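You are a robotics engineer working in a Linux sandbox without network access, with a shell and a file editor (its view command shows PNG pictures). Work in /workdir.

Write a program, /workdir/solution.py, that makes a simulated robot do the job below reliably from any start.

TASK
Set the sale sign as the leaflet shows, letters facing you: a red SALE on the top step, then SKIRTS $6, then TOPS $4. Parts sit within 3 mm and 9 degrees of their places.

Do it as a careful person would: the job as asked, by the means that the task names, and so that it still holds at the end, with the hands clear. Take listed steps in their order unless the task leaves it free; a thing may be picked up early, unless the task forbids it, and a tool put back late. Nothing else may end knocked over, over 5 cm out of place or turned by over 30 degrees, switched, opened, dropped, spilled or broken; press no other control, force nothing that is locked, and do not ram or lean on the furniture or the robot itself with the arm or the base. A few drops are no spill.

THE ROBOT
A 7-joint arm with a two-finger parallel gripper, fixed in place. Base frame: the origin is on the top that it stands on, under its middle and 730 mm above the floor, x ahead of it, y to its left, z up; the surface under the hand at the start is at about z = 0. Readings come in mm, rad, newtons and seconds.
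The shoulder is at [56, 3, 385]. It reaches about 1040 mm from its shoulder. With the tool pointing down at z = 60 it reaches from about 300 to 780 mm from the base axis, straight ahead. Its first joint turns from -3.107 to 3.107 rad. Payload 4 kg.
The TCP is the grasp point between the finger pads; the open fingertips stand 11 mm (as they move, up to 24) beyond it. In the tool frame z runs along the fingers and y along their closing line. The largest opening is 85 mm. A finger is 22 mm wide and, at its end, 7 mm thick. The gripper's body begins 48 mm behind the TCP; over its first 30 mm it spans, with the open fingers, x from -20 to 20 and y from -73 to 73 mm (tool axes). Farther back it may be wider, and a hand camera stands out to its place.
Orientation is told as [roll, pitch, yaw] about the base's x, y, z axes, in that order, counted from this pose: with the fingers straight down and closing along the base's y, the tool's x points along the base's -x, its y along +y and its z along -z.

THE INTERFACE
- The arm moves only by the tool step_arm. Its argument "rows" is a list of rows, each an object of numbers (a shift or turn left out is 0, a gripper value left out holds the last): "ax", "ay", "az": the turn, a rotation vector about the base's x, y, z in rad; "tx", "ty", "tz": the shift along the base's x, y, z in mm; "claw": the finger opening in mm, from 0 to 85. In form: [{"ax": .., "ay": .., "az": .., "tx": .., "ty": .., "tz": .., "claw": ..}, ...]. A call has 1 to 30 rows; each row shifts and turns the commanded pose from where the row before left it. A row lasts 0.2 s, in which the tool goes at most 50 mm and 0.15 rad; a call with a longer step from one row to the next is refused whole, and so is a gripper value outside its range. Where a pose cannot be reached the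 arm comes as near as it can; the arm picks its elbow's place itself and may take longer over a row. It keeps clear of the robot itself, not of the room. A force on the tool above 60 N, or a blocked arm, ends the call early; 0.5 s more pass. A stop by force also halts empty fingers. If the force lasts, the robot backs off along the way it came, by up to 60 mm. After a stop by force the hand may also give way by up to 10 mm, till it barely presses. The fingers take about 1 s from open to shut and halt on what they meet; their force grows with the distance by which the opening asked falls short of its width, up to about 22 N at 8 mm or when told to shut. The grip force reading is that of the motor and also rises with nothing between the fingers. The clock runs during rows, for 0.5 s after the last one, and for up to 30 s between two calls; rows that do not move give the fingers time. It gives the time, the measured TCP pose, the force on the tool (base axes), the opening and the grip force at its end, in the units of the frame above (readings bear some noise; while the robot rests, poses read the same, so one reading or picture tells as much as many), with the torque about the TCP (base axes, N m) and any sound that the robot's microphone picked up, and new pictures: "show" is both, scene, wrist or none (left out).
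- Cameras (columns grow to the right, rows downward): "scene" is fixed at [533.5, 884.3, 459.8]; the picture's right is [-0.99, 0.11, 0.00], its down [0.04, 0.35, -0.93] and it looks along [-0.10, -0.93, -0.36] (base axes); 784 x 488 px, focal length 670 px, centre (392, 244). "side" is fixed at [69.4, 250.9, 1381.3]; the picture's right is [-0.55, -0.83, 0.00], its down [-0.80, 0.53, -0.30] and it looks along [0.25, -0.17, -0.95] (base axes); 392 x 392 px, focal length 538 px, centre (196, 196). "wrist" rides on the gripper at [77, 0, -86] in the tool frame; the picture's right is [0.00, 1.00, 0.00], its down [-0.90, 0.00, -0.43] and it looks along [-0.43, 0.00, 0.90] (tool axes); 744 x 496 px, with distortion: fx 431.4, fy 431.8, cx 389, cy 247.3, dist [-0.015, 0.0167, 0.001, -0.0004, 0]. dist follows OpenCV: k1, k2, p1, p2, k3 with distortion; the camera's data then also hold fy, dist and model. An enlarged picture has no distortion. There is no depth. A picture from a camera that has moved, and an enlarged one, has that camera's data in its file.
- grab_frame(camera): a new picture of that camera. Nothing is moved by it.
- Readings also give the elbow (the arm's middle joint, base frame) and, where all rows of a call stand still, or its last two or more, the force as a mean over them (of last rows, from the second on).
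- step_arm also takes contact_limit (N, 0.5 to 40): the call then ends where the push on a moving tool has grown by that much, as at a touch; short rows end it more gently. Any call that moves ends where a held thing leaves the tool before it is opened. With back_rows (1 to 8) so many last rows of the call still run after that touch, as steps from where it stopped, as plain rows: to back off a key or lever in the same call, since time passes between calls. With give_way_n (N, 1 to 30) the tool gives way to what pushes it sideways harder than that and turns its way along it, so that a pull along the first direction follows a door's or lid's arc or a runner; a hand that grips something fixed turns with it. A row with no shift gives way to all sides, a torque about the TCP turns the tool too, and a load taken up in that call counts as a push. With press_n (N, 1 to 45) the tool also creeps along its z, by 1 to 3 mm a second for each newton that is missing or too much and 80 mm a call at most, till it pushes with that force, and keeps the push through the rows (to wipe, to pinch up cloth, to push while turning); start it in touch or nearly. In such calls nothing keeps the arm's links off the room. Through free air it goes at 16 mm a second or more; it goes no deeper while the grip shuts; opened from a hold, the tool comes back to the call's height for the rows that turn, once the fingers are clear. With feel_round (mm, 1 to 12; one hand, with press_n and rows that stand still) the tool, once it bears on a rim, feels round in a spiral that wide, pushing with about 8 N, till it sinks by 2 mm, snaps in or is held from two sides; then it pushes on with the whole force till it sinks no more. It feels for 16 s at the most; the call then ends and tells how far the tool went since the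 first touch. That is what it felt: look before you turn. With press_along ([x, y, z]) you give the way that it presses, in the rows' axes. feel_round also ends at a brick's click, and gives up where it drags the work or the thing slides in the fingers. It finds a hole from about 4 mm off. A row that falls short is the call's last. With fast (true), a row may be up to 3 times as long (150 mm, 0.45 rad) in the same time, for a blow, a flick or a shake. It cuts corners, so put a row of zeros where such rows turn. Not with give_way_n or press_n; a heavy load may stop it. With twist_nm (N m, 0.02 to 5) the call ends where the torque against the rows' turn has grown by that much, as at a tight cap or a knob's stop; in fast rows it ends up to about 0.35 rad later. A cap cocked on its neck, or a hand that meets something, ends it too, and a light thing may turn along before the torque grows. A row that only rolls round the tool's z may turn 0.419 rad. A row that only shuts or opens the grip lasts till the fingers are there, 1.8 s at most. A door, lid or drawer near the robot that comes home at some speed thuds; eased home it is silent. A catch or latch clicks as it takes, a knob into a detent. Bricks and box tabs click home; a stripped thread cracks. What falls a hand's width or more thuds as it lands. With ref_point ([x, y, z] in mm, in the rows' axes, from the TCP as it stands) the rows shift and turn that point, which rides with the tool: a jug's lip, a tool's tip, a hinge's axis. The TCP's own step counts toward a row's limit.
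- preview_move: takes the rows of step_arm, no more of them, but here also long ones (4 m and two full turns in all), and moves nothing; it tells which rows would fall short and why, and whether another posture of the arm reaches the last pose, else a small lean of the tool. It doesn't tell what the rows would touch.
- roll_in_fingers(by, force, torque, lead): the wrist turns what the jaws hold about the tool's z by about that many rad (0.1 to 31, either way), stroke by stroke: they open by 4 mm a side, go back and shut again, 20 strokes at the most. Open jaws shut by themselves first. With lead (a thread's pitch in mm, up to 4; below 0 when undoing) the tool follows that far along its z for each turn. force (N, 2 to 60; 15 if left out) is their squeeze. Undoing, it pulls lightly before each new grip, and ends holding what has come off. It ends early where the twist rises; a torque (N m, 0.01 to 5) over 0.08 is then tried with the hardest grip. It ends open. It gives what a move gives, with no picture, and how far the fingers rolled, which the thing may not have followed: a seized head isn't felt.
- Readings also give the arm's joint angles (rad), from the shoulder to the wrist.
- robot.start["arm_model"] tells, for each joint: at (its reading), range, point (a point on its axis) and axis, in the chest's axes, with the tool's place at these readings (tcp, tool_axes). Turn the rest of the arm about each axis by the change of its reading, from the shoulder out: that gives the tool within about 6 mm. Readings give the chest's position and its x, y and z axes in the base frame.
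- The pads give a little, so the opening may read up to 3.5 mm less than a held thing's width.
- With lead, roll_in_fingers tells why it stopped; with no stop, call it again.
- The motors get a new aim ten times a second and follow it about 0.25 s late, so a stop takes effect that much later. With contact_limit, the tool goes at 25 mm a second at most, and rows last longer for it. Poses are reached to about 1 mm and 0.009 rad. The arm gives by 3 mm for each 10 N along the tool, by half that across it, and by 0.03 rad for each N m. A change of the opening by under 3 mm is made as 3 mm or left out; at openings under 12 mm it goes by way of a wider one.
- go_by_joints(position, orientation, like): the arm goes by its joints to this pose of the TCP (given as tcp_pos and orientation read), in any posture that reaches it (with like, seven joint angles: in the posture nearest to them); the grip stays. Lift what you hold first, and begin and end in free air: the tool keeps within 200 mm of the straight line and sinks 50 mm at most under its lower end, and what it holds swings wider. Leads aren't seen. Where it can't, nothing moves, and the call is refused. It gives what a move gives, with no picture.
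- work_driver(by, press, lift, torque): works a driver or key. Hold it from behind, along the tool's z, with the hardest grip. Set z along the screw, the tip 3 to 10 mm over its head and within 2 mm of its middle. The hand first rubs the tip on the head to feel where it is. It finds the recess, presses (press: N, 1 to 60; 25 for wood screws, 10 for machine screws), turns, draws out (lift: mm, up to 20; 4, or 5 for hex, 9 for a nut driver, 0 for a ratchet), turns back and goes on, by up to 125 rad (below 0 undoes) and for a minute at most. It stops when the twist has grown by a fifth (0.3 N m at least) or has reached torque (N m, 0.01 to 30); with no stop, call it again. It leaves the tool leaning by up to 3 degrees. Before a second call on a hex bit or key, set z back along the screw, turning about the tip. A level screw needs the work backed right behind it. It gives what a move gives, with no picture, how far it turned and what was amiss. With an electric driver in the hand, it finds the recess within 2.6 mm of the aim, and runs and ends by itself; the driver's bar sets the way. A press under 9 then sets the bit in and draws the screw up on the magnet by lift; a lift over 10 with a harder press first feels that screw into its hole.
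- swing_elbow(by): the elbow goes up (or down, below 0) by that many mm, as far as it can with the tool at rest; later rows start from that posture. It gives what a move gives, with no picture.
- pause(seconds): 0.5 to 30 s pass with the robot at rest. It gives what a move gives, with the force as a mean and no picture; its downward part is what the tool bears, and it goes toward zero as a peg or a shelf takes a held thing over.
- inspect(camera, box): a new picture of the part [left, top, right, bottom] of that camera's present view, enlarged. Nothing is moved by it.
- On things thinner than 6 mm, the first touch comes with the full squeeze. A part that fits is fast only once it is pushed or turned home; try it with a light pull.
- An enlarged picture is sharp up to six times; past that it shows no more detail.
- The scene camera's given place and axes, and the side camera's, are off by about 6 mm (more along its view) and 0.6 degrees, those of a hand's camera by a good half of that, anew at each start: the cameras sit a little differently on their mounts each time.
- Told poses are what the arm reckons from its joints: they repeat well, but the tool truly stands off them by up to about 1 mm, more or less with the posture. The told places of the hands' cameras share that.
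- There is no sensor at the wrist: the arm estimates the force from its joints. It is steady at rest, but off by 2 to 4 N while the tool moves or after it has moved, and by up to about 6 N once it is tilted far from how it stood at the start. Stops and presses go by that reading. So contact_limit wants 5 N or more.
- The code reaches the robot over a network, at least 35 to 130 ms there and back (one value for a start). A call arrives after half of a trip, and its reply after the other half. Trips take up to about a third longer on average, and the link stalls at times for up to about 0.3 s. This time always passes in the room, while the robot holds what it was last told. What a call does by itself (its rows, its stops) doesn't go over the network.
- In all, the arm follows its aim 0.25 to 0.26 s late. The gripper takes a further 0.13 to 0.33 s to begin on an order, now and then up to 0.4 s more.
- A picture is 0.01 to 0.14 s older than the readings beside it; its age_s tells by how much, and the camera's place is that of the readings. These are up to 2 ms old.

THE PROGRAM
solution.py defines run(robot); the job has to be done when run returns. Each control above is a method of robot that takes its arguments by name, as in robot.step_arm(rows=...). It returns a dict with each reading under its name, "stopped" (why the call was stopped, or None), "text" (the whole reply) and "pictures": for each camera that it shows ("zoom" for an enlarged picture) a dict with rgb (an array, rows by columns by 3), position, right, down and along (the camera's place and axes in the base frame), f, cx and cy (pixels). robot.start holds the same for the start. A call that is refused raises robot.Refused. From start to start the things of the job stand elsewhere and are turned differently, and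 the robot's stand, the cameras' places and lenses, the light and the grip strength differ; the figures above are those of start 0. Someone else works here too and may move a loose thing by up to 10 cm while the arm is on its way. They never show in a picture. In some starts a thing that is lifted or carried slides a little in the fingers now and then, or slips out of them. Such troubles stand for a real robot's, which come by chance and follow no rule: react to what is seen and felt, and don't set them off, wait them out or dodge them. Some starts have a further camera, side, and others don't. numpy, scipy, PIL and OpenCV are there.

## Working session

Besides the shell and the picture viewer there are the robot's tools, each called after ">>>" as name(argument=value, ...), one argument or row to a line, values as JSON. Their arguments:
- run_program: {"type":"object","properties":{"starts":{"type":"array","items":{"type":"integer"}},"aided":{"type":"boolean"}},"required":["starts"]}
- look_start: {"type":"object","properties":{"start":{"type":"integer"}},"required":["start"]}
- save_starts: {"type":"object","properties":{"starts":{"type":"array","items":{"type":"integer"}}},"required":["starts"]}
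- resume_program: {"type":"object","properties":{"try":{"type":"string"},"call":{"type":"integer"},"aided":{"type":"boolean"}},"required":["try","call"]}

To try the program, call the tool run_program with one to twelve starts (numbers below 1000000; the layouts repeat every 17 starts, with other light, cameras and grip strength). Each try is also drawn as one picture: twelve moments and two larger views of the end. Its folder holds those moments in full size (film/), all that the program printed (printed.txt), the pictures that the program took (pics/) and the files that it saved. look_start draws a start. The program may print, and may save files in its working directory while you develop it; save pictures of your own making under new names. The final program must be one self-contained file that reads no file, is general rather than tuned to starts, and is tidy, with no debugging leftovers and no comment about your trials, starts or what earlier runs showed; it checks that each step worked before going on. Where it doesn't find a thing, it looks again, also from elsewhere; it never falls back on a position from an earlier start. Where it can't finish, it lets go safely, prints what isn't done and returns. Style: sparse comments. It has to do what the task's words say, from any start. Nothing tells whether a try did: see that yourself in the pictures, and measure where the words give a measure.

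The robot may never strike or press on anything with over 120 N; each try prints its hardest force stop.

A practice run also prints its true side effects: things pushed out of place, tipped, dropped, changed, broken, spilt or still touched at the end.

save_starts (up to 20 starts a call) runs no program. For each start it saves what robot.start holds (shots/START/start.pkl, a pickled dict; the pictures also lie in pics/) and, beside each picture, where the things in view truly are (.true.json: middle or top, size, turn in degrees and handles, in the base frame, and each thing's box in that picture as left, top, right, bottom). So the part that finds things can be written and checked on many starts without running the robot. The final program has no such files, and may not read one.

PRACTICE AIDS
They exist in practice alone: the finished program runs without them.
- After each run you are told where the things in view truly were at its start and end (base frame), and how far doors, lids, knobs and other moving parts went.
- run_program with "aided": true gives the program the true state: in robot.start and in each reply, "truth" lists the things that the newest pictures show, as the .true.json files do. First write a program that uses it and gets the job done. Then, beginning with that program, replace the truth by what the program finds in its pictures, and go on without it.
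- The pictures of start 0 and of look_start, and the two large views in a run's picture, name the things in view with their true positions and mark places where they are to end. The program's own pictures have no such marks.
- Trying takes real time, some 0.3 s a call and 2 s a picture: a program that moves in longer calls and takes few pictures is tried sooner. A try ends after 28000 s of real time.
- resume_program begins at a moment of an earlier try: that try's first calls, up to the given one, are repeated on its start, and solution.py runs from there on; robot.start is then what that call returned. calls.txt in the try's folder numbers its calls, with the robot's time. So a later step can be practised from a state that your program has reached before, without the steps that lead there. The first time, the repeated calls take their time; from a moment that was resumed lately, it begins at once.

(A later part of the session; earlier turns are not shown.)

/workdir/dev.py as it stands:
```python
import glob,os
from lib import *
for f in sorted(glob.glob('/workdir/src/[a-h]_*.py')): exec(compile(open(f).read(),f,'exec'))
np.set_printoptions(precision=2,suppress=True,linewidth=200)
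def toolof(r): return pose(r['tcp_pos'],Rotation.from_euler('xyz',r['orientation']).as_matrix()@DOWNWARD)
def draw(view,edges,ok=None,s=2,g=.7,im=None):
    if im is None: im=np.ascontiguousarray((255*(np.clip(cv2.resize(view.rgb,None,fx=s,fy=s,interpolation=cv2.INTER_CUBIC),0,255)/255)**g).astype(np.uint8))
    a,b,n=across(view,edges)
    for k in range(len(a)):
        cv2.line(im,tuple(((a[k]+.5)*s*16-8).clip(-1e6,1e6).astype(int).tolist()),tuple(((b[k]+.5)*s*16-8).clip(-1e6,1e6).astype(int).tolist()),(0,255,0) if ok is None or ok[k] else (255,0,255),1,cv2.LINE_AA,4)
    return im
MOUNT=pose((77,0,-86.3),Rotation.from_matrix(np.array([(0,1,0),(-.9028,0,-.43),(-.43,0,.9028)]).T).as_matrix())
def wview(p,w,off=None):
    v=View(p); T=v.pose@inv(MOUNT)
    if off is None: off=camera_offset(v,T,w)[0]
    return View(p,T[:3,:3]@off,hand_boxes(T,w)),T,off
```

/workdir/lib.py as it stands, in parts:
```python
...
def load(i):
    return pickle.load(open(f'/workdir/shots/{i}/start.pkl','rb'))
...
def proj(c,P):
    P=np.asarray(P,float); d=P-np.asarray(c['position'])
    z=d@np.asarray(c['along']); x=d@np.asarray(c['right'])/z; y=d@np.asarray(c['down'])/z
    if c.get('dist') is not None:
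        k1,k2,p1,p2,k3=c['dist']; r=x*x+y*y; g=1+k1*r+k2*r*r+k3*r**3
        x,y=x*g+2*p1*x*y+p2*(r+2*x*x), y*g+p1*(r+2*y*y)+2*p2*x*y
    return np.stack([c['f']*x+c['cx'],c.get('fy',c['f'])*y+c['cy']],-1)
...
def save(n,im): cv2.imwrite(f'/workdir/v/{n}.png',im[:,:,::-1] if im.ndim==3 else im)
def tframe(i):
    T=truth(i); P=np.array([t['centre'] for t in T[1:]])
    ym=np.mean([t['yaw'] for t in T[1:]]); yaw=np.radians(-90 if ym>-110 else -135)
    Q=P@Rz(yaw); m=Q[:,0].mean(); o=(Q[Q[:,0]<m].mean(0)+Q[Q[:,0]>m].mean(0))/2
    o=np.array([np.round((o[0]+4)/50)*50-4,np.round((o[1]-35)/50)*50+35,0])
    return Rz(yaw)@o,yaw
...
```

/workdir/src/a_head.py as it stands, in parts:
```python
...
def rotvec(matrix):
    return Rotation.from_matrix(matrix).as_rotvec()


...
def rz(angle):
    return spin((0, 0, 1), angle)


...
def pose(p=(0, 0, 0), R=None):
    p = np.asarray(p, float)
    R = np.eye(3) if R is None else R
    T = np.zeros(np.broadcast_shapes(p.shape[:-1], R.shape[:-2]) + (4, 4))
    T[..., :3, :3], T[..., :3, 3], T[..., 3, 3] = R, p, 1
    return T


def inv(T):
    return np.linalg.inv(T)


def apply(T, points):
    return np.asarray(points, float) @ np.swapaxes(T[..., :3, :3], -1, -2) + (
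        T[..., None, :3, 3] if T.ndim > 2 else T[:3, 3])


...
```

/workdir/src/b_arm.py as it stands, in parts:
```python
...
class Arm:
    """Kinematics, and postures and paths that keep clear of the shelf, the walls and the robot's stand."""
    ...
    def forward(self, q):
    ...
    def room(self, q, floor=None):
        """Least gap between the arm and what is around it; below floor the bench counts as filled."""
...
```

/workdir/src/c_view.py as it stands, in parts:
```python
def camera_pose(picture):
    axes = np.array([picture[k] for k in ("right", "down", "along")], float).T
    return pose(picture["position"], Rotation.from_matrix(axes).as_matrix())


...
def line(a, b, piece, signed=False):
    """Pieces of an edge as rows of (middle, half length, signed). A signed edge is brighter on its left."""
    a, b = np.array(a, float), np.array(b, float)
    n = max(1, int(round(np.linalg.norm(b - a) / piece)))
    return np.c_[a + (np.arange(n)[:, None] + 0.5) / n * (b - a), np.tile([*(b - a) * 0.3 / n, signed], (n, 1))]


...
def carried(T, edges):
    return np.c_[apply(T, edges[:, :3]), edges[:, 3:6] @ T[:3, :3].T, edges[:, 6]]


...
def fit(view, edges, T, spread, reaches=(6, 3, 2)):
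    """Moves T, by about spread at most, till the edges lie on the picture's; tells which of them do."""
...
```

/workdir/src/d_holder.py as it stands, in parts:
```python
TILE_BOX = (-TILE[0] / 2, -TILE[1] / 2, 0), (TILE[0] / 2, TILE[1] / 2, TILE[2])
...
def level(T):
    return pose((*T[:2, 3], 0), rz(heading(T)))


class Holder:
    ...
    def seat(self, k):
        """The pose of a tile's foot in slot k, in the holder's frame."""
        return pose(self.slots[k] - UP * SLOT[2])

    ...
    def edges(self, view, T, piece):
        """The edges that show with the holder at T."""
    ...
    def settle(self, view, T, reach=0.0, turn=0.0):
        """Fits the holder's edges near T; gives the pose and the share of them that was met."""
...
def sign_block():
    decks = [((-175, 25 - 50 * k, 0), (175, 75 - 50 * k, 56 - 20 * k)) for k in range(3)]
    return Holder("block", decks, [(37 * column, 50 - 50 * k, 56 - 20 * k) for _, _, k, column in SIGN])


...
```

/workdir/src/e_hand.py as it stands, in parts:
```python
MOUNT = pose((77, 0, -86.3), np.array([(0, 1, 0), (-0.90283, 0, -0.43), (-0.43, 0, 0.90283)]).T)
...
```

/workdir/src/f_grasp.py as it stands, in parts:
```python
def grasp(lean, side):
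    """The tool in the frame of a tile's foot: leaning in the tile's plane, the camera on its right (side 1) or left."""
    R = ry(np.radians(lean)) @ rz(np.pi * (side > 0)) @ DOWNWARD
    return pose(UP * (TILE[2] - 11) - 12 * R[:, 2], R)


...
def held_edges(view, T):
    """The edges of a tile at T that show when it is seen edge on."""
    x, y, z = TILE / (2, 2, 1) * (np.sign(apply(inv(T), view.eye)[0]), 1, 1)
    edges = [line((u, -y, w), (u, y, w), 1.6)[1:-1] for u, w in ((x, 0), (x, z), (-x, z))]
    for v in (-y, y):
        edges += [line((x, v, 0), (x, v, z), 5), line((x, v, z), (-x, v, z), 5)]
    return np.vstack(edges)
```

View /workdir/runs/009_start5/film.png

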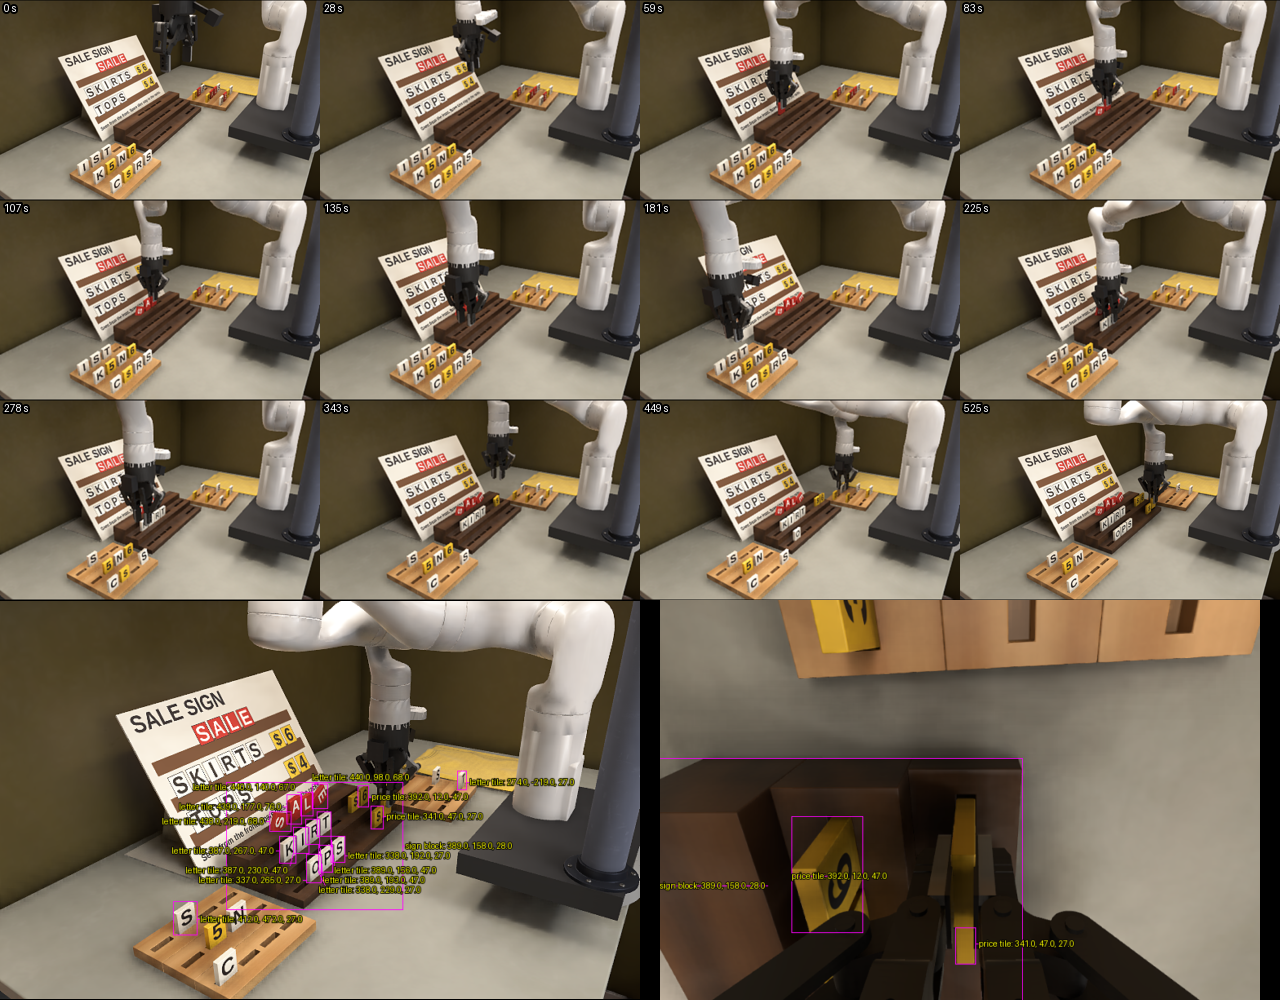

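```bash
cd /workdir; head -120 runs/009_start5/log.txt | cut -c1-170
```

```text
0 0s offset [ 2.81  3.56 -7.22] 0.86
1 5s elbow 784.80
2 7s elbow 680.20
3 7s locate left rack [7.00 1.81 1.36 | -0.2 0.2 -0.7] 0.83
5 15s STOP go_by_joints the arm was blocked (upper arm on something outside); the commanded pose is now the measured one [-0.9, 1.1, -0.3]
8 20s locate right rack [4.81 -7.67 1.13 | -0.3 0.1 -0.4] 0.97
11 28s locate block [5.20 -2.83 0.83 | -0.2 0.2 -0.6] 0.92
11 28s MOVE ('red', 'S') right rack 1 -> block 0 (4, 1) -18.80
15 41s   track right rack [0.39 0.81 0.50 | -0.1 -0.2 -0.1] 0.97
17 42s   track right rack [-0.12 0.59 0.41 | -0.0 -0.4 -0.1] 0.97
18 44s   track right rack [-0.60 0.13 1.13 | 0.1 0.0 0.1] 0.72
18 44s   at grasp [0.66 0.05 0.19 | -0.1 0.0 0.0]
19 46s   grip 8.00 27.60
21 48s   gauge [-0.11 -0.01 -0.10 | 0.0 0.0 0.1] 0.54 8.00
23 53s   track block [2.62 0.31 0.85 | 0.1 -0.1 -0.0] 0.93
24 53s   gauge [-0.57 -0.07 -0.10 | 0.2 0.1 0.2] 0.77 8.00
25 54s   gauge [0.04 -0.08 -0.01 | -0.1 0.0 0.1] 0.82 8.00
25 54s   track block [-0.43 -0.04 1.26 | 0.1 -0.1 -0.0] 0.88
25 54s   miss [-1.03 -0.23 -0.27] [1.03 0.23 15.27 | 0.2 0.2 0.3]
26 55s   gauge [0.01 0.14 -0.02 | 0.2 0.0 0.2] 0.85 8.00
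26 55s   track block [0.12 -0.04 1.12 | 0.1 -0.1 0.0] 0.88
26 55s   miss [ 0.44  0.46 -0.59] [-0.44 -0.46 15.59 | 0.5 0.2 0.6]
27 56s   gauge [0.01 -0.19 0.03 | -0.2 0.0 0.1] 0.82 8.00
27 56s   track block [0.21 0.09 1.25 | 0.1 -0.1 -0.0] 0.91
27 56s   miss [-0.59  0.03  0.74] [0.59 -0.03 14.26 | 0.2 0.2 0.6]
28 57s   gauge [-0.01 -0.10 -0.00 | -0.1 0.0 0.0] 0.82 8.00
28 57s   track block [-0.21 0.08 1.16 | 0.1 -0.1 -0.0] 0.89
28 57s   miss [ 1.04 -0.19 -0.34] [-1.04 0.19 15.34 | 0.1 0.3 0.7]
30 59s STOP step_arm stopped in row 4: the force on the tool changed by as much as was asked; the commanded pose now lies on the row's line, as far along as the tool got 
30 59s   insert False 4.10 [-0.1 -0.1  1. ]
30 59s   gauge [-0.11 0.00 -0.01 | 0.0 0.0 0.2] 0.85 8.00
32 62s   track block [0.23 -0.19 1.16 | 0.2 -0.1 -0.0] 0.90
32 62s MOVE ('red', 'A') right rack 5 -> block 1 (0, 1) -20.00
34 66s   track right rack [0.44 -0.44 0.37 | -0.1 -0.1 -0.0] 0.96
36 67s   track right rack [-0.06 0.15 0.71 | 0.1 -0.1 -0.0] 1.00
37 70s   track right rack [-0.24 0.24 0.63 | 0.0 -0.2 0.0] 0.97
37 70s   at grasp [0.05 0.26 -0.56 | 0.0 0.1 0.1]
38 71s   grip 8.00 28.10
40 74s   gauge [-0.15 -0.46 -0.06 | 0.1 -0.0 0.2] 0.67 8.00
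42 78s   track block [0.21 0.17 0.88 | 0.1 -0.1 -0.0] 0.85
43 78s   gauge [0.29 0.18 -0.11 | 0.1 -0.0 0.2] 0.82 8.00
44 79s   gauge [0.21 -0.13 0.10 | -0.0 -0.1 0.1] 0.92 8.00
44 79s   track block [-0.13 -0.21 0.97 | 0.2 -0.1 0.0] 0.91
44 79s   miss [-0.87 -0.39 -0.76] [0.87 0.39 15.76 | -0.1 0.1 0.7]
45 80s   gauge [0.01 0.15 0.01 | 0.2 -0.0 0.1] 0.85 8.00
45 80s   track block [-0.40 0.05 0.67 | -0.0 -0.2 0.1] 0.90
45 80s   miss [-0.32  0.76 -0.92] [0.32 -0.76 15.92 | 0.2 0.1 0.8]
46 81s   gauge [0.07 -0.13 0.06 | -0.1 -0.0 -0.0] 0.85 8.00
46 81s   track block [0.05 0.16 0.90 | 0.2 -0.1 -0.1] 0.89
46 81s   miss [ 0.48 -0.09  0.23] [-0.48 0.09 14.77 | 0.0 0.1 0.9]
47 81s   gauge [0.03 -0.07 0.03 | -0.1 -0.0 0.1] 0.82 8.00
47 81s   track block [-0.11 -0.11 0.85 | 0.1 -0.1 0.0] 0.89
47 81s   miss [0.3  0.05 0.11] [-0.30 -0.05 14.89 | -0.0 0.0 1.0]
48 83s STOP step_arm stopped in row 5: the force on the tool changed by as much as was asked; the commanded pose now lies on the row's line, as far along as the tool got 
48 83s   insert False 5.04 [0.6 0.7 0.9]
48 83s   gauge [-0.04 -0.08 -0.00 | -0.1 0.0 0.0] 0.79 8.00
50 85s   track block [0.54 0.06 1.11 | 0.1 -0.1 -0.1] 0.84
50 85s MOVE ('red', 'L') right rack 6 -> block 2 (0, 1) -20.00
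52 90s   track right rack [0.87 -0.48 0.07 | -0.1 -0.5 0.0] 0.96
54 91s   track right rack [-0.43 0.30 0.53 | 0.0 -0.4 0.0] 0.97
55 93s   track right rack [-0.10 -0.06 0.28 | 0.0 -0.4 0.1] 0.86
55 93s   at grasp [0.29 -0.52 -0.58 | -0.1 -0.1 -0.0]
56 95s   grip 8.00 27.90
58 97s   gauge [-1.07 0.41 -0.06 | 0.1 0.0 0.2] 0.64 8.00
60 101s   track block [-0.11 -0.02 0.61 | 0.0 -0.2 0.0] 0.88
61 101s   gauge [0.58 0.05 -0.08 | 0.1 -0.0 0.3] 0.77 8.00
62 102s   gauge [0.10 -0.10 0.14 | -0.0 -0.0 0.1] 0.85 8.00
62 102s   track block [-0.80 -0.16 0.90 | 0.2 -0.2 0.0] 0.89
62 102s   miss [-1.04 -0.02 -0.78] [1.04 0.02 15.78 | 0.3 -0.1 0.2]
63 103s   gauge [0.02 -0.08 0.06 | -0.1 0.0 0.0] 0.79 8.00
63 103s   track block [0.67 -0.01 0.68 | 0.1 -0.1 0.0] 0.87
63 103s   miss [ 0.94 -0.19  0.09] [-0.94 0.19 14.91 | 0.2 -0.2 0.3]
64 104s   gauge [0.10 -0.01 0.09 | -0.0 -0.0 0.1] 0.92 8.00
64 104s   track block [-0.28 -0.14 0.58 | -0.0 -0.2 0.1] 0.91
64 104s   miss [-0.98  0.15 -0.44] [0.98 -0.15 15.44 | 0.2 -0.2 0.3]
65 105s   gauge [0.05 -0.05 0.01 | -0.0 -0.0 0.1] 0.85 8.00
65 105s   track block [-0.04 0.02 0.43 | 0.0 -0.3 -0.0] 0.89
65 105s   miss [ 0.6  -0.09 -0.31] [-0.60 0.09 15.31 | 0.2 -0.3 0.4]
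67 107s STOP step_arm stopped in row 3: the force on the tool changed by as much as was asked; the commanded pose now lies on the row's line, as far along as the tool got
67 107s   insert False 4.20 [0.1 0.7 0.9]
67 107s   gauge [0.15 -0.12 0.17 | -0.1 -0.0 0.1] 0.90 8.00
69 109s   track block [0.39 -0.07 0.55 | -0.2 -0.1 -0.1] 0.87
69 109s MOVE ('red', 'E') right rack 9 -> block 3 (0, 1) -20.00
71 113s   track right rack [-0.09 0.00 0.83 | -0.1 -0.1 -0.0] 1.00
73 114s   track right rack [-0.01 0.20 0.77 | -0.0 -0.2 -0.1] 0.97
74 116s   track right rack [0.01 -0.20 0.87 | -0.0 -0.3 0.2] 0.90
74 116s   at grasp [0.30 -1.07 0.03 | -0.2 -0.1 -0.0]
75 117s   grip 8.00 27.70
77 120s   gauge [-0.69 0.92 -0.02 | 0.2 0.0 0.3] 0.72 8.00
79 123s   track block [0.04 0.26 0.65 | 0.1 -0.2 -0.1] 0.85
80 123s   gauge [0.51 -0.06 -0.08 | -0.1 -0.0 0.1] 0.79 8.00
81 124s   gauge [0.21 -0.01 0.09 | 0.0 -0.0 0.1] 0.92 8.00
81 124s   track block [-4.09 -0.32 0.67 | -0.0 -0.2 0.2] 0.90
81 124s   miss [-5.17 -0.19 -1.1 ] [5.17 0.19 16.10 | 0.1 -0.1 0.3]
82 125s   gauge [-0.00 0.01 0.03 | 0.1 -0.0 0.1] 0.79 8.00
82 125s   track block [-0.21 -0.10 0.43 | 0.0 -0.3 -0.0] 0.84
82 125s   miss [ 0.42  0.51 -0.45] [-0.42 -0.51 15.45 | 0.1 -0.1 0.4]
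83 126s   gauge [0.03 -0.03 0.01 | -0.0 -0.0 0.1] 0.82 8.00
83 126s   track block [0.12 0.27 0.52 | 0.1 -0.3 -0.0] 0.78
83 126s   miss [ 0.43  0.31 -0.29] [-0.43 -0.31 15.29 | 0.2 -0.1 0.6]
84 127s   gauge [0.09 -0.07 0.07 | -0.1 -0.0 0.0] 0.82 8.00
84 127s   track block [0.05 -0.04 0.42 | 0.0 -0.3 -0.0] 0.85
84 127s   miss [-0.71 -0.57  0.29] [0.71 0.57 14.71 | 0.1 -0.1 0.6]
86 129s STOP step_arm stopped in row 4: the force on the tool changed by as much as was asked; the commanded pose now lies on the row's line, as far along as the tool got
86 129s   insert False 3.30 [-0.2  0.7  0.5]
86 129s   gauge [0.06 -0.03 0.05 | -0.0 -0.0 0.1] 0.79 8.00
88 131s   track block [0.13 0.28 0.83 | -0.0 -0.2 -0.1] 0.87
88 131s MOVE ('white', 'S') left rack 3 -> block 4 (0, 1) -20.00
89 135s elbow 650.00
90 135s   track left rack [0.66 0.60 0.78 | -0.0 -0.1 0.0] 0.95
92 137s elbow 608.00
92 137s   track left rack [0.04 -0.05 0.64 | 0.0 -0.2 0.0] 0.93
93 139s   track left rack [-0.17 0.03 0.59 | 0.0 -0.2 0.1] 0.47
93 139s SETBACK the left rack is not where it was
93 139s MOVE ('white', 'S') left rack 3 -> block 4 (0, 1) -20.00
94 141s elbow 652.00
95 141s   track left rack [0.09 0.16 0.74 | -0.0 -0.1 -0.0] 0.94
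97 142s elbow 605.80
97 142s   track left rack [-0.22 -0.15 0.96 | 0.1 -0.1 0.1] 0.87
98 144s   track left rack [-0.09 -0.03 0.81 | 0.1 -0.2 0.0] 0.47
```

```bash
cd /workdir; grep -E "MOVE|insert|SETBACK|at grasp" runs/009_start5/log.txt | cut -c1-110 | uniq -f3 | awk 'NR>12' | grep -v -E "^[0-9]+ [0-9]+s (SETBACK|MOVE \('white', '[ST]')" ; grep -B3 insert runs/009_start5/log.txt | grep miss | cut -c1-120; cat > rp.py <<'E'
from dev import *
def calls(run):
    f=open(glob.glob(f'/workdir/runs/{run:03d}_*/calls.pkl')[0] if isinstance(run,int) else run+'/calls.pkl','rb'); out=[]
    while True:
        try: c=pickle.load(f)
        except EOFError: break
        if not isinstance(c[2],str): out.append(c)
    return out
def pic(c,cam='wrist'):
    p=dict(c[2]['pictures'][cam])
    if p['rgb'].ndim<3: p['rgb']=cv2.imdecode(p['rgb'],-1)
    return p
E
python - <<'E'
from rp import *
C=calls(9)
arm=Arm(C[0][2]); o,y=tframe(5); arm.bench=pose(o,rz(y))
for n in list(range(0,11)):
    name,k,r=C[n]
    if 'joint angles' in r:
        q=np.array(r['joint angles']); print(n,name,np.array(k.get('like',[])),q,apply(inv(arm.bench),r['elbow']),apply(inv(arm.bench),r['tcp_pos']),arm.room(q))
print(C[30][2]['text']); print(C[48][1])
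E
```

```text
128 179s MOVE ('white', 'K') left rack 4 -> block 5 (0, 1) -20.00
137 189s   at grasp [0.58 0.63 0.04 | 0.0 0.0 0.1]
147 201s   insert True 15.27 [-0.2  0.4  1.6]
149 203s MOVE ('white', 'I') left rack 8 -> block 6 (0, 1) -20.00
154 210s   at grasp [-0.49 0.52 -0.77 | 0.1 0.1 0.1]
165 224s   insert False 13.51 [0.5 0.1 1.2]
167 227s MOVE ('white', 'R') left rack 2 -> block 7 (0, 1) -20.00
172 235s   at grasp [0.68 0.46 0.30 | 0.0 -0.2 -0.1]
184 250s   insert True 14.40 [ 0.1  0.  -0.2]
191 261s   at grasp [0.27 -0.49 0.15 | -0.1 0.1 -0.2]
200 272s   insert True 15.17 [ 1.3 -0.3 -0.3]
242 318s MOVE ('yellow', '$') left rack 1 -> block 10 (0, 1) -20.00
247 324s   at grasp [-0.39 0.43 -0.06 | -0.1 0.0 -0.3]
260 341s   insert False 6.30 [ 0.1  0.3 -1.3]
262 344s MOVE ('yellow', '6') left rack 7 -> block 11 (0, 1) -20.00
267 351s MOVE ('yellow', '6') left rack 7 -> block 11 (0, 1) -20.00
272 357s   at grasp [0.16 -0.07 0.29 | -0.2 -0.0 -0.1]
281 370s   insert False 5.74 [ 0.7  0.5 -0.4]
323 418s MOVE ('white', 'O') right rack 0 -> block 13 (12, 1) -16.40
328 424s   at grasp [-0.66 0.47 0.70 | -0.2 -0.0 -0.1]
340 439s   insert True 13.70 [-3.2  0.2  1.2]
342 442s MOVE ('white', 'P') right rack 10 -> block 14 (0, 1) -20.00
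347 449s   at grasp [0.18 -0.41 -0.58 | -0.0 -0.2 0.1]
359 464s   insert True 14.40 [-0.2  0.8  0.9]
366 473s   at grasp [0.36 0.51 -0.99 | -0.0 0.2 0.2]
378 487s   insert True 14.70 [0.9 1.5 1.7]
380 489s MOVE ('yellow', '$') right rack 4 -> block 16 (0, 1) -20.00
385 497s   at grasp [0.04 -1.03 0.05 | -0.1 -0.2 -0.2]
394 507s   insert True 14.05 [0.5 0.5 0.7]
396 510s MOVE ('yellow', '4') right rack 2 -> block 17 (0, 1) -20.00
401 517s   at grasp [0.21 0.04 0.33 | 0.1 -0.0 0.2]
28 57s   miss [ 1.04 -0.19 -0.34] [-1.04 0.19 15.34 | 0.1 0.3 0.7]
47 81s   miss [0.3  0.05 0.11] [-0.30 -0.05 14.89 | -0.0 0.0 1.0]
65 105s   miss [ 0.6  -0.09 -0.31] [-0.60 0.09 15.31 | 0.2 -0.3 0.4]
84 127s   miss [-0.71 -0.57  0.29] [0.71 0.57 14.71 | 0.1 -0.1 0.6]
146 199s   miss [ 0.23  0.03 -0.49] [-0.23 -0.03 15.49 | 0.1 -0.1 -0.0]
164 222s   miss [-0.02 -0.18 -0.38] [0.02 0.18 15.38 | -0.0 -0.0 0.5]
182 248s   miss [-0.03  0.58  0.11] [0.03 -0.58 14.89 | -0.2 -0.1 -1.3]
199 270s   miss [ 0.11 -0.08 -0.46] [-0.11 0.08 15.46 | 0.0 0.0 0.4]
258 339s   miss [-0.51 -0.95 -0.54] [0.51 0.95 15.54 | -0.3 0.1 -1.4]
280 369s   miss [-0.03 -0.22 -0.18] [0.03 0.22 15.18 | -0.2 -0.3 0.4]
338 437s   miss [-0.89  1.16  0.32] [0.89 -1.16 14.68 | -0.3 0.0 -0.8]
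357 461s   miss [-0.17  0.68  0.15] [0.17 -0.68 14.85 | -0.1 -0.1 0.5]
376 484s   miss [ 0.72 -0.17 -0.44] [-0.72 0.17 15.44 | -0.1 -0.0 0.6]
393 506s   miss [ 0.18 -0.29 -0.25] [-0.18 0.29 15.25 | -0.2 -0.2 0.2]
0 start [] [ 1.16  0.31 -0.07  1.78  0.03  1.04  1.9 ] [  38.2 -218.   784.8] [-222.3 -135.7  318.7] [31.44]
1 step_arm [] [ 1.16  0.31 -0.07  1.78  0.03  1.04  1.9 ] [  38.2 -218.   784.8] [-222.2 -135.7  318.6] [31.44]
2 go_by_joints [1.45 0.79 0.   1.37 0.41 1.15 1.65] [ 1.44  0.79 -0.03  1.36  0.43  1.16  1.63] [-142.  -229.1  680.2] [-350.7 -101.6  221.4] [60.16]
4 go_by_joints [ 1.09  1.11  1.5   1.86 -1.14  1.38  0.65] [ 1.08  1.05  1.43  1.86 -1.09  1.31  0.61] [-167.1  -92.9  588.1] [ 20.6 145.3 192.7] [11.89]
5 go_by_joints [-0.36  1.26  1.96  2.48 -1.2   1.89 -0.33] [ 1.03  1.11  1.52  1.9  -1.14  1.4   0.58] [-163.9  -69.   566.9] [ 54.5 138.1 192.3] [20.15]
6 go_by_joints [ 0.42  1.22  1.78  2.19 -1.16  1.53  0.13] [ 0.42  1.18  1.75  2.19 -1.15  1.49  0.11] [  6.  87. 539.] [310.8  22.3 196.7] [45.38]
7 go_by_joints [-0.36  1.26  1.96  2.48 -1.2   1.89 -0.33] [-0.34  1.21  1.92  2.48 -1.21  1.82 -0.36] [300.1  93.  529.1] [398.5 -99.3 206.4] [56.74]
9 go_by_joints [ 0.58  1.18  1.83  2.21 -1.1   1.65 -1.5 ] [ 0.59  1.14  1.8   2.21 -1.1   1.6  -1.52] [-49.9  52.1 554.9] [228.5  35.1 216. ] [30.28]
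10 go_by_joints [ 1.5   1.14  1.75  1.93 -0.99  1.47 -2.64] [ 1.51  1.12  1.73  1.93 -0.98  1.45 -2.65] [-226.8 -238.9  561.1] [-45.6  56.8 242.4] [53.64]
time: 59.1
tcp_pos: [437.8, 210.6, 102.2]
orientation: [0.0, -0.07, 1.599]
wrist_force: [-0.8, 1.1, -0.3]
wrist_torque: [-0.06, -0.17, 0.07]
grip_width: 8.0
gripper_force: 28.5
joint angles: [1.225, 1.243, 1.356, 1.97, -1.395, 1.3, -0.853]
elbow: [205.9, 372.9, 513.9]
joints allow a turn about the tool's z of: [2.094, -6.109]
chest position: [0.0, -0.0, 384.9]
chest axes: [[1.0, 0.0, 0.0], [0.0, 1.0, 0.0], [0.0, 0.0, 1.0]]
hardest press of base, trunk or arm so far: 85 N
stops so far: 1
stopped in row 4: the force on the tool changed by as much as was asked; the commanded pose now lies on the row's line, as far along as the tool got
{'rows': [{'tx': 0.01239927893117283, 'ty': -0.059489795774464935, 'tz': -2.8774511348460665, 'ax': 0.0, 'ay': 0.0, 'az': 0.0}, {'tx': 0.01239927893117283, 'ty': -0.059489795774464935, 'tz': -2.8774511348460665, 'ax': 0.0, 'ay': 0.0, 'az': 0.0}, {'tx': 0.01239927893117283, 'ty': -0.059489795774464935, 'tz': -2.8774511348460665, 'ax': 0.0, 'ay': 0.0, 'az': 0.0}, {'tx': 0.01239927893117283, 'ty': -0.059489795774464935, 'tz': -2.8774511348460665, 'ax': 0.0, 'ay': 0.0, 'az': 0.0}, {'tx': 0.01239927893117283, 'ty': -0.059489795774464935, 'tz': -2.8774511348460665, 'ax': 0.0, 'ay': 0.0, 'az': 0.0}], 'contact_limit': 8, 'show': 'wrist'}
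```

```bash
cd /workdir; python - <<'E'
from dev import *
ims=[]
for i in range(17):
    r=load(i)
    if 'side' in r['pictures']:
        p=r['pictures']['side']; o,y=tframe(i); B=pose(o,rz(y)); im=p['rgb'].copy()
        print(i,apply(inv(B),p['position']),apply(inv(B),[56,3,385]),np.degrees(y))
        for P,c in (([-164,-69,567],(255,0,0)),):
            uv=proj(p,apply(B,P)); cv2.circle(im,tuple(uv.astype(int).tolist()),4,c,-1)
        uv=proj(p,apply(B,[[-500,-44,675],[600,-44,675]])).astype(int); cv2.line(im,tuple(uv[0].tolist()),tuple(uv[1].tolist()),(0,255,0),1)
        cv2.putText(im,str(i),(5,20),0,.7,(0,255,255),2); ims.append(cv2.resize(im,(392,392)))
while len(ims)%4: ims.append(ims[0]*0)
save('sides',np.vstack([np.hstack(ims[k:k+4]) for k in range(0,len(ims),4)]))
E
```

```text
0 [  77.51 -413.34 1381.3 ] [ 262.28 -247.52  385.  ] -135.0
1 [ -23.39 -248.31 1062.8 ] [ 262.28 -297.52  385.  ] -135.0
2 [-315.5 -205.  1379.8] [ 151. -279.  385.] -90.0
3 [  20.29 -420.77 1002.7 ] [ 112.28 -297.52  385.  ] -135.0
4 [ -83.08 -392.2  1007.9 ] [ 212.28 -297.52  385.  ] -135.0
5 [ 249.8 -198.2 1032.3] [ 151. -279.  385.] -90.0
6 [  16.  -336.1 1400.7] [ 151. -279.  385.] -90.0
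7 [ -93.9 -340.3 1016.6] [ 162.28 -297.52  385.  ] -135.0
8 [  39.02 -286.49 1051.3 ] [ 112.28 -297.52  385.  ] -135.0
9 [-152.2 -166.8 1057.6] [ 151. -279.  385.] -90.0
10 [  31.13 -286.77 1025.  ] [ 262.28 -247.52  385.  ] -135.0
11 [  89.88 -177.24 1424.7 ] [ 212.28 -297.52  385.  ] -135.0
12 [ 238.4 -229.  1026.8] [ 151. -279.  385.] -90.0
13 [-120.28 -311.59 1404.5 ] [ 162.28 -247.52  385.  ] -135.0
14 [ -23.2 -261.1 1056. ] [ 151. -279.  385.] -90.0
15 [-192.55 -318.6  1001.5 ] [ 162.28 -297.52  385.  ] -135.0
16 [-201.2 -475.2 1343.4] [ 151. -279.  385.] -90.0
```

View /workdir/v/sides.png

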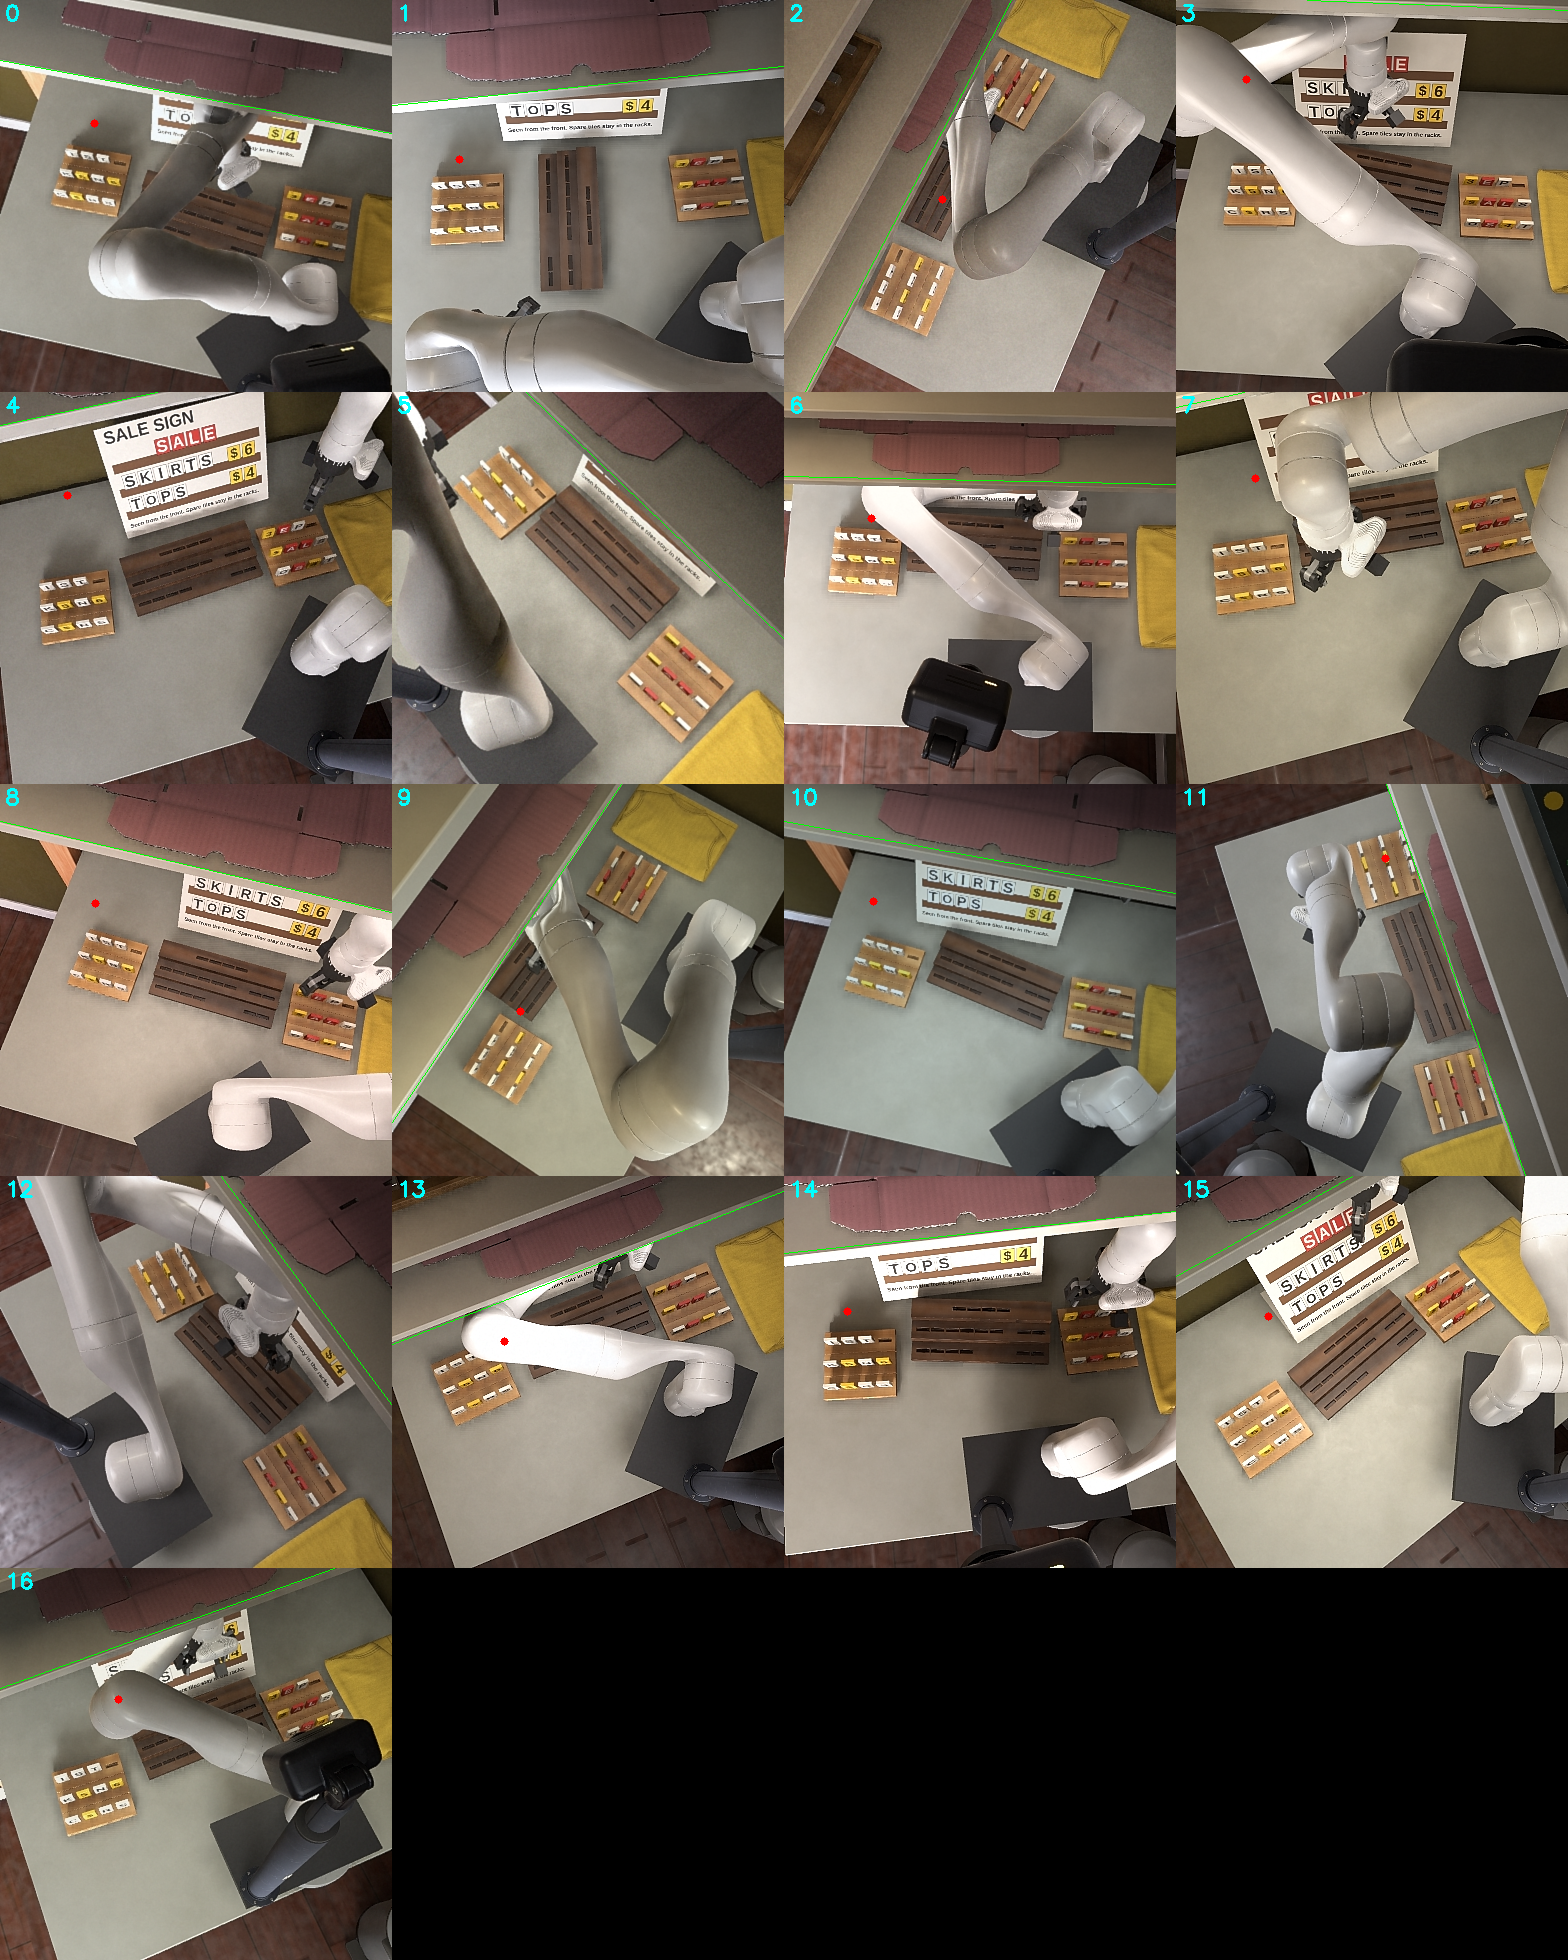

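```bash
cd /workdir; python - <<'E'
from rp import *
C=calls(9)
arm=Arm(C[0][2]); o,y=tframe(5); arm.bench=pose(o,rz(y))
a=np.array(C[4][2]['joint angles']); b=np.array(C[5][1]['like'])
L=np.linspace(a,b,21)[:8]; print(arm.room(L)); T,p,ax=arm.forward(L); print(apply(inv(arm.bench),p[:,3]),ax[:3,3]@arm.bench[:3,:3])
print(C[5][2]['text'])
# commanded vs told increments
prev=None
for n in range(23,110):
    name,k,r=C[n]
    if name=='step_arm' and r.get('pictures') and prev is not None and prev[0]==n-1 and not r['stopped']:
        d=np.sum([[x.get(t,0) for t in ('tx','ty','tz')] for x in k['rows']],0); T=camera_pose(r['pictures']['wrist'])@inv(MOUNT)
        print(n,'cmd',d,'told',T[:3,3]-prev[1][:3,3],'rot',1000*rotvec(T[:3,:3]@prev[1][:3,:3].T),'dq',1000*(np.array(r['joint angles'])-prev[2]),'elb',r['elbow'][2])
    if r.get('pictures') and 'joint angles' in r: prev=(n,camera_pose(r['pictures']['wrist'])@inv(MOUNT),np.array(r['joint angles']))
E
```

```text
[11.89  4.12  5.1   8.84 12.61 16.41 20.24 24.1 ]
[[-166.55  -92.96  588.08]
 [-154.24  -69.02  584.25]
 [-140.1   -45.95  580.39]
 [-124.2   -23.87  576.53]
 [-106.61   -2.93  572.64]
 [ -87.42   16.74  568.74]
 [ -66.71   35.02  564.82]
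 [ -44.59   51.79  560.89]] [[-0.5   0.11 -0.86]
 [-0.47  0.16 -0.87]
 [-0.43  0.21 -0.88]]
time: 14.8
tcp_pos: [473.1, 99.5, 192.3]
orientation: [-0.009, -0.019, 2.908]
wrist_force: [-0.9, 1.1, -0.3]
wrist_torque: [-0.15, -0.06, 0.06]
grip_width: 24.4
gripper_force: 0.0
joint angles: [1.026, 1.108, 1.518, 1.901, -1.14, 1.401, 0.585]
elbow: [266.0, 317.9, 566.9]
the upper arm leant on something, up to 90 N
chest position: [0.0, -0.0, 384.9]
chest axes: [[1.0, 0.0, 0.0], [0.0, 1.0, 0.0], [0.0, 0.0, 1.0]]
hardest press of base, trunk or arm so far: 85 N
stops so far: 1
stopped: the arm was blocked (upper arm on something outside); the commanded pose is now the measured one
26 cmd [-0.26  1.02 -0.27] told [-0.88  1.36  0.16] rot [-0.43  0.07  0.92] dq [ 5. -2.  0.  0.  0.  0. -4.] elb 516.0
27 cmd [ 0.47 -0.42 -0.59] told [ 0.75 -1.2  -1.2 ] rot [-0.01  0.78 -0.12] dq [-5.  2. -3.  0. -1.  0.  2.] elb 514.8
28 cmd [0.01 0.6  0.74] told [0.33 1.81 1.01] rot [ 0.17 -0.74  0.41] dq [ 4. -2.  1. -3.  1.  0. -5.] elb 516.0
29 cmd [-0.16 -1.05 -0.34] told [-0.43 -1.66 -0.26] rot [ 0.42  0.08 -0.9 ] dq [-2.  0.  0.  3.  0.  0.  5.] elb 516.1
37 cmd [  1.1    0.57 -35.18] told [  1.06   0.77 -34.73] rot [-0.34 -1.19  0.58] dq [ -16.   85.  -87.   -4. -125.    4.   28.] elb 454.0
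45 cmd [-0.41  0.86 -0.76] told [-1.22  1.15 -0.35] rot [-0.61 -1.28  0.46] dq [ 7. 11. 10.  4. -9. 13.  2.] elb 514.0
46 cmd [ 0.75  0.34 -0.92] told [ 1.04  0.63 -0.77] rot [0.37 0.55 0.18] dq [-2.  1. -1. -4.  0.  0. -2.] elb 514.2
47 cmd [-0.08 -0.48  0.23] told [-0.18 -0.   -0.  ] rot [-0.02 -0.   -0.21] dq [0. 0. 0. 0. 0. 0. 0.] elb 514.2
55 cmd [  1.31   0.29 -34.78] told [  1.81   0.12 -34.47] rot [-0.85 -0.49  0.46] dq [ -14.   80.  -78.   -7. -115.   -5.   24.] elb 460.0
63 cmd [-0.05  1.04 -0.78] told [ 0.22  1.35 -1.23] rot [-1.67 -0.79  0.6 ] dq [ 7. 12.  7. -2. -7. 10. -2.] elb 513.0
64 cmd [-0.16 -0.95  0.09] told [-0.31 -1.42  0.27] rot [ 0.92 -0.1  -1.11] dq [-3. -2.  0.  4.  0.  0.  6.] elb 513.9
65 cmd [ 0.12  0.98 -0.44] told [ 0.28  1.71 -0.27] rot [-0.97  0.54  1.01] dq [ 3.  0.  0. -4.  0.  0. -7.] elb 514.0
66 cmd [-0.08 -0.61 -0.31] told [-0.07 -1.22 -0.13] rot [ 0.88 -0.59 -1.08] dq [-3.  0. -2.  2.  0. -1.  3.] elb 514.0
74 cmd [  1.23   0.49 -35.55] told [  2.03   0.46 -35.54] rot [-0.43 -1.12  0.91] dq [  -8.   73.  -75.   -7. -107.  -16.   12.] elb 432.9
82 cmd [-0.34  5.16 -1.1 ] told [-0.98  5.84 -0.86] rot [-0.75  1.   -0.06] dq [ 14.   0.  -3.  -3.   0.  -2. -18.] elb 513.0
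83 cmd [ 0.53 -0.41 -0.45] told [ 0.42 -0.13 -0.04] rot [ 0.79 -0.67  0.43] dq [-2.  0.  0.  0. -2.  0.  2.] elb 514.1
84 cmd [ 0.32 -0.42 -0.29] told [ 0.98 -1.1  -0.8 ] rot [ 0.02  0.47 -0.22] dq [-5.  2. -2. -4.  0. -2.  2.] elb 513.0
85 cmd [-0.59  0.7   0.29] told [-0.6   1.19 -0.31] rot [-0.09 -0.    0.05] dq [ 4.  0.  0.  2.  0.  0. -2.] elb 513.1
93 cmd [  0.22   0.43 -35.88] told [  0.45   0.69 -35.62] rot [0.98 0.13 0.56] dq [-28.  66. -54.  -5. -86. -48.  56.] elb 583.0
98 cmd [ -0.05  -0.02 -35.36] told [  0.02  -0.17 -35.19] rot [ 1.47 -0.35  0.19] dq [-34.  60. -66.   0. -77. -61.  50.] elb 584.1
103 cmd [  0.25   0.43 -35.32] told [  0.23   0.46 -34.64] rot [ 0.74 -0.45  0.15] dq [-25.  66. -49.  -4. -84. -45.  54.] elb 582.9
108 cmd [  0.46   1.3  -35.08] told [  0.71   1.52 -34.09] rot [ 0.18  0.07 -0.26] dq [-33.  60. -63.  -8. -71. -54.  43.] elb 585.0
```

```bash
cd /workdir; tail -8 runs/008_start0/printed.txt; cat > t12.py <<'E'
from rp import *
C=calls(9); off=np.array([2.81,3.56,-7.22]); P=tp(5)
log=open('runs/009_start5/log.txt').read().split('\n')
h=sign_block(); ims=[]
for l in log:
    if 'MOVE' in l: k=int(l.split('block')[1].split()[0]); lean=int(l.split('(')[-1].split(',')[0])
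    if 'insert' in l:
        n=int(l.split()[0]); out=[]
        m=max(j for j in range(n) if C[j][2].get('pictures'))
        for j in (m,n):
            v,tool,_=wview(pic(C[j]),8,off)
            T0=tool@inv(grasp(lean,1)); e=held_edges(v,T0)
            F,g=fit(v,e,T0,(2,1,.5,.002,.005,.002),(6,3,2)); v.hand.append((F,*TILE_BOX))
            B,q=h.settle(v,P[0],6,.03); S=pose((B@h.seat(k))[:3,3],level(B)[:3,:3])
            out.append('%s held %s q%.2f'%((inv(S)@F)[:3,3],(inv(T0)@F)[:3,3],q))
            if j==m:
                im=draw(v,carried(F,e),g,4); im=draw(v,carried(B,h.edges(v,B,7)),None,4,im=im); ims.append(im[200*4:450*4,345*4:410*4])
        print(n,k,l.split()[3],' -> '.join(out)); h.tiles[k]=('a','b')
save('ins',np.hstack([ims[j] for j in (0,1,3,4,8,9)]))
E
python t12.py
```

```text
posture off [-0.01 -0.05 -0.05 -0.    0.03 -0.06 -0.02]
(0.0 0.2 0.4) (-0.2 0.1 0.0) (-0.2 0.1 0.0) (-0.2 0.1 0.0) (0.9 -0.1 0.2) (-0.2 0.1 -0.9) (-0.3 -0.0 0.0) (-0.5 -0.0 -0.7) (-0.4 -0.4 -0.6) [0.4, 1.1, -0.2]
posture off [ 0.01 -0.04 -0.03  0.    0.01 -0.05 -0.02]
(-0.3 0.1 0.2) (-0.3 0.1 0.0) (0.9 -0.2 0.1) (-0.3 -0.1 -0.1) (-0.1 0.0 0.0) (-0.2 0.0 0.0) (-0.1 0.1 0.0) (0.1 -0.1 -0.3) (-0.2 -0.3 -0.2) [1.1, 1.1, 0.8]
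posture off [ 0.   -0.04 -0.03 -0.    0.01 -0.05 -0.02]
(0.1 0.6 0.2) (0.0 -0.3 0.3) (0.2 -0.2 -0.7) (0.2 -0.1 0.3) (0.2 -0.2 0.2) (-1.3 -0.1 -0.5) (-0.6 0.5 -0.4) (-0.8 0.5 -0.5) (-0.9 0.3 -0.2) [0.5, 0.6, -0.1]
posture off [ 0.   -0.04 -0.03  0.    0.01 -0.05 -0.01]
(0.1 0.5 0.3) (0.0 -0.6 -0.1) (0.0 -0.5 -0.1) (0.1 0.5 0.1) (0.0 0.5 0.1) (-0.1 -0.6 -0.1) (-0.5 -0.6 -0.6) (-0.3 -0.6 -0.1) (-0.7 -0.7 0.0) [1.2, 1.2, 0.2]
30 0 False [ 1.72  0.04 15.24] held [-0.25 -0.02  0.02] q0.91 -> [ 1.48 -0.09 11.13] held [-0.25 -0.04  0.04] q0.91
48 1 False [ 1.98  0.36 16.56] held [ 0.73 -0.06 -0.08] q0.87 -> [-1.01  0.13 10.06] held [ 0.6  -0.09 -0.11] q0.89
67 2 False [ 1.06  0.07 15.77] held [-0.19 -0.04 -0.01] q0.91 -> [ 0.24  0.18 11.25] held [-0.15 -0.11 -0.  ] q0.84
86 3 False [-0.43  0.1  14.53] held [-0.29 -0.01  0.03] q0.84 -> [-0.24 -0.17 11.12] held [-0.3  -0.01  0.01] q0.89
147 5 True [-0.32  0.   15.13] held [-0.62 -0.14  0.2 ] q0.84 -> [-0.67 -0.17  0.28] held [-0.92 -0.13  0.12] q0.81
165 6 False [ 0.01  0.17 14.09] held [ 0.89 -0.13 -0.01] q0.77 -> [ 0.66 -0.24  2.07] held [ 0.65 -0.13 -0.13] q0.69
184 7 True [-0.42 -0.65 14.7 ] held [-1.78 -0.09  0.17] q0.67 -> [0.7  0.03 1.3 ] held [-1.78 -0.09  0.26] q0.63
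200 8 True [-0.1   0.23 15.44] held [ 0.37 -0.17  0.05] q0.74 -> [-0.02  0.38  1.75] held [ 0.08 -0.17 -0.04] q0.62
260 10 False [-0.22 -0.27 15.33] held [ 0.79 -0.1   0.12] q0.80 -> [-1.17 -0.54  9.02] held [ 0.64 -0.07  0.03] q0.81
281 11 False [-0.5   0.34 14.65] held [-0.9  -0.08  0.17] q0.70 -> [-1.42  0.4   8.81] held [-0.88 -0.07  0.14] q0.65
340 13 True [-0.95  0.48 14.4 ] held [-0.42  0.04 -0.1 ] q0.78 -> [-1.23  0.68  1.28] held [-0.07  0.04 -0.  ] q0.70
359 14 True [-0.49  0.42 15.27] held [ 0.05 -0.16 -0.04] q0.79 -> [0.01 0.66 0.88] held [-0.19 -0.1  -0.11] q0.72
378 15 True [ 1.68 -0.43 15.21] held [-0.71 -0.17 -0.  ] q0.78 -> [ 1.52 -0.26  0.6 ] held [-0.72 -0.17  0.04] q0.70
394 16 True [-0.32  0.38 15.43] held [-0.49 -0.04 -0.  ] q0.80 -> [0.25 0.32 0.91] held [ 0.06 -0.04  0.04] q0.60
```

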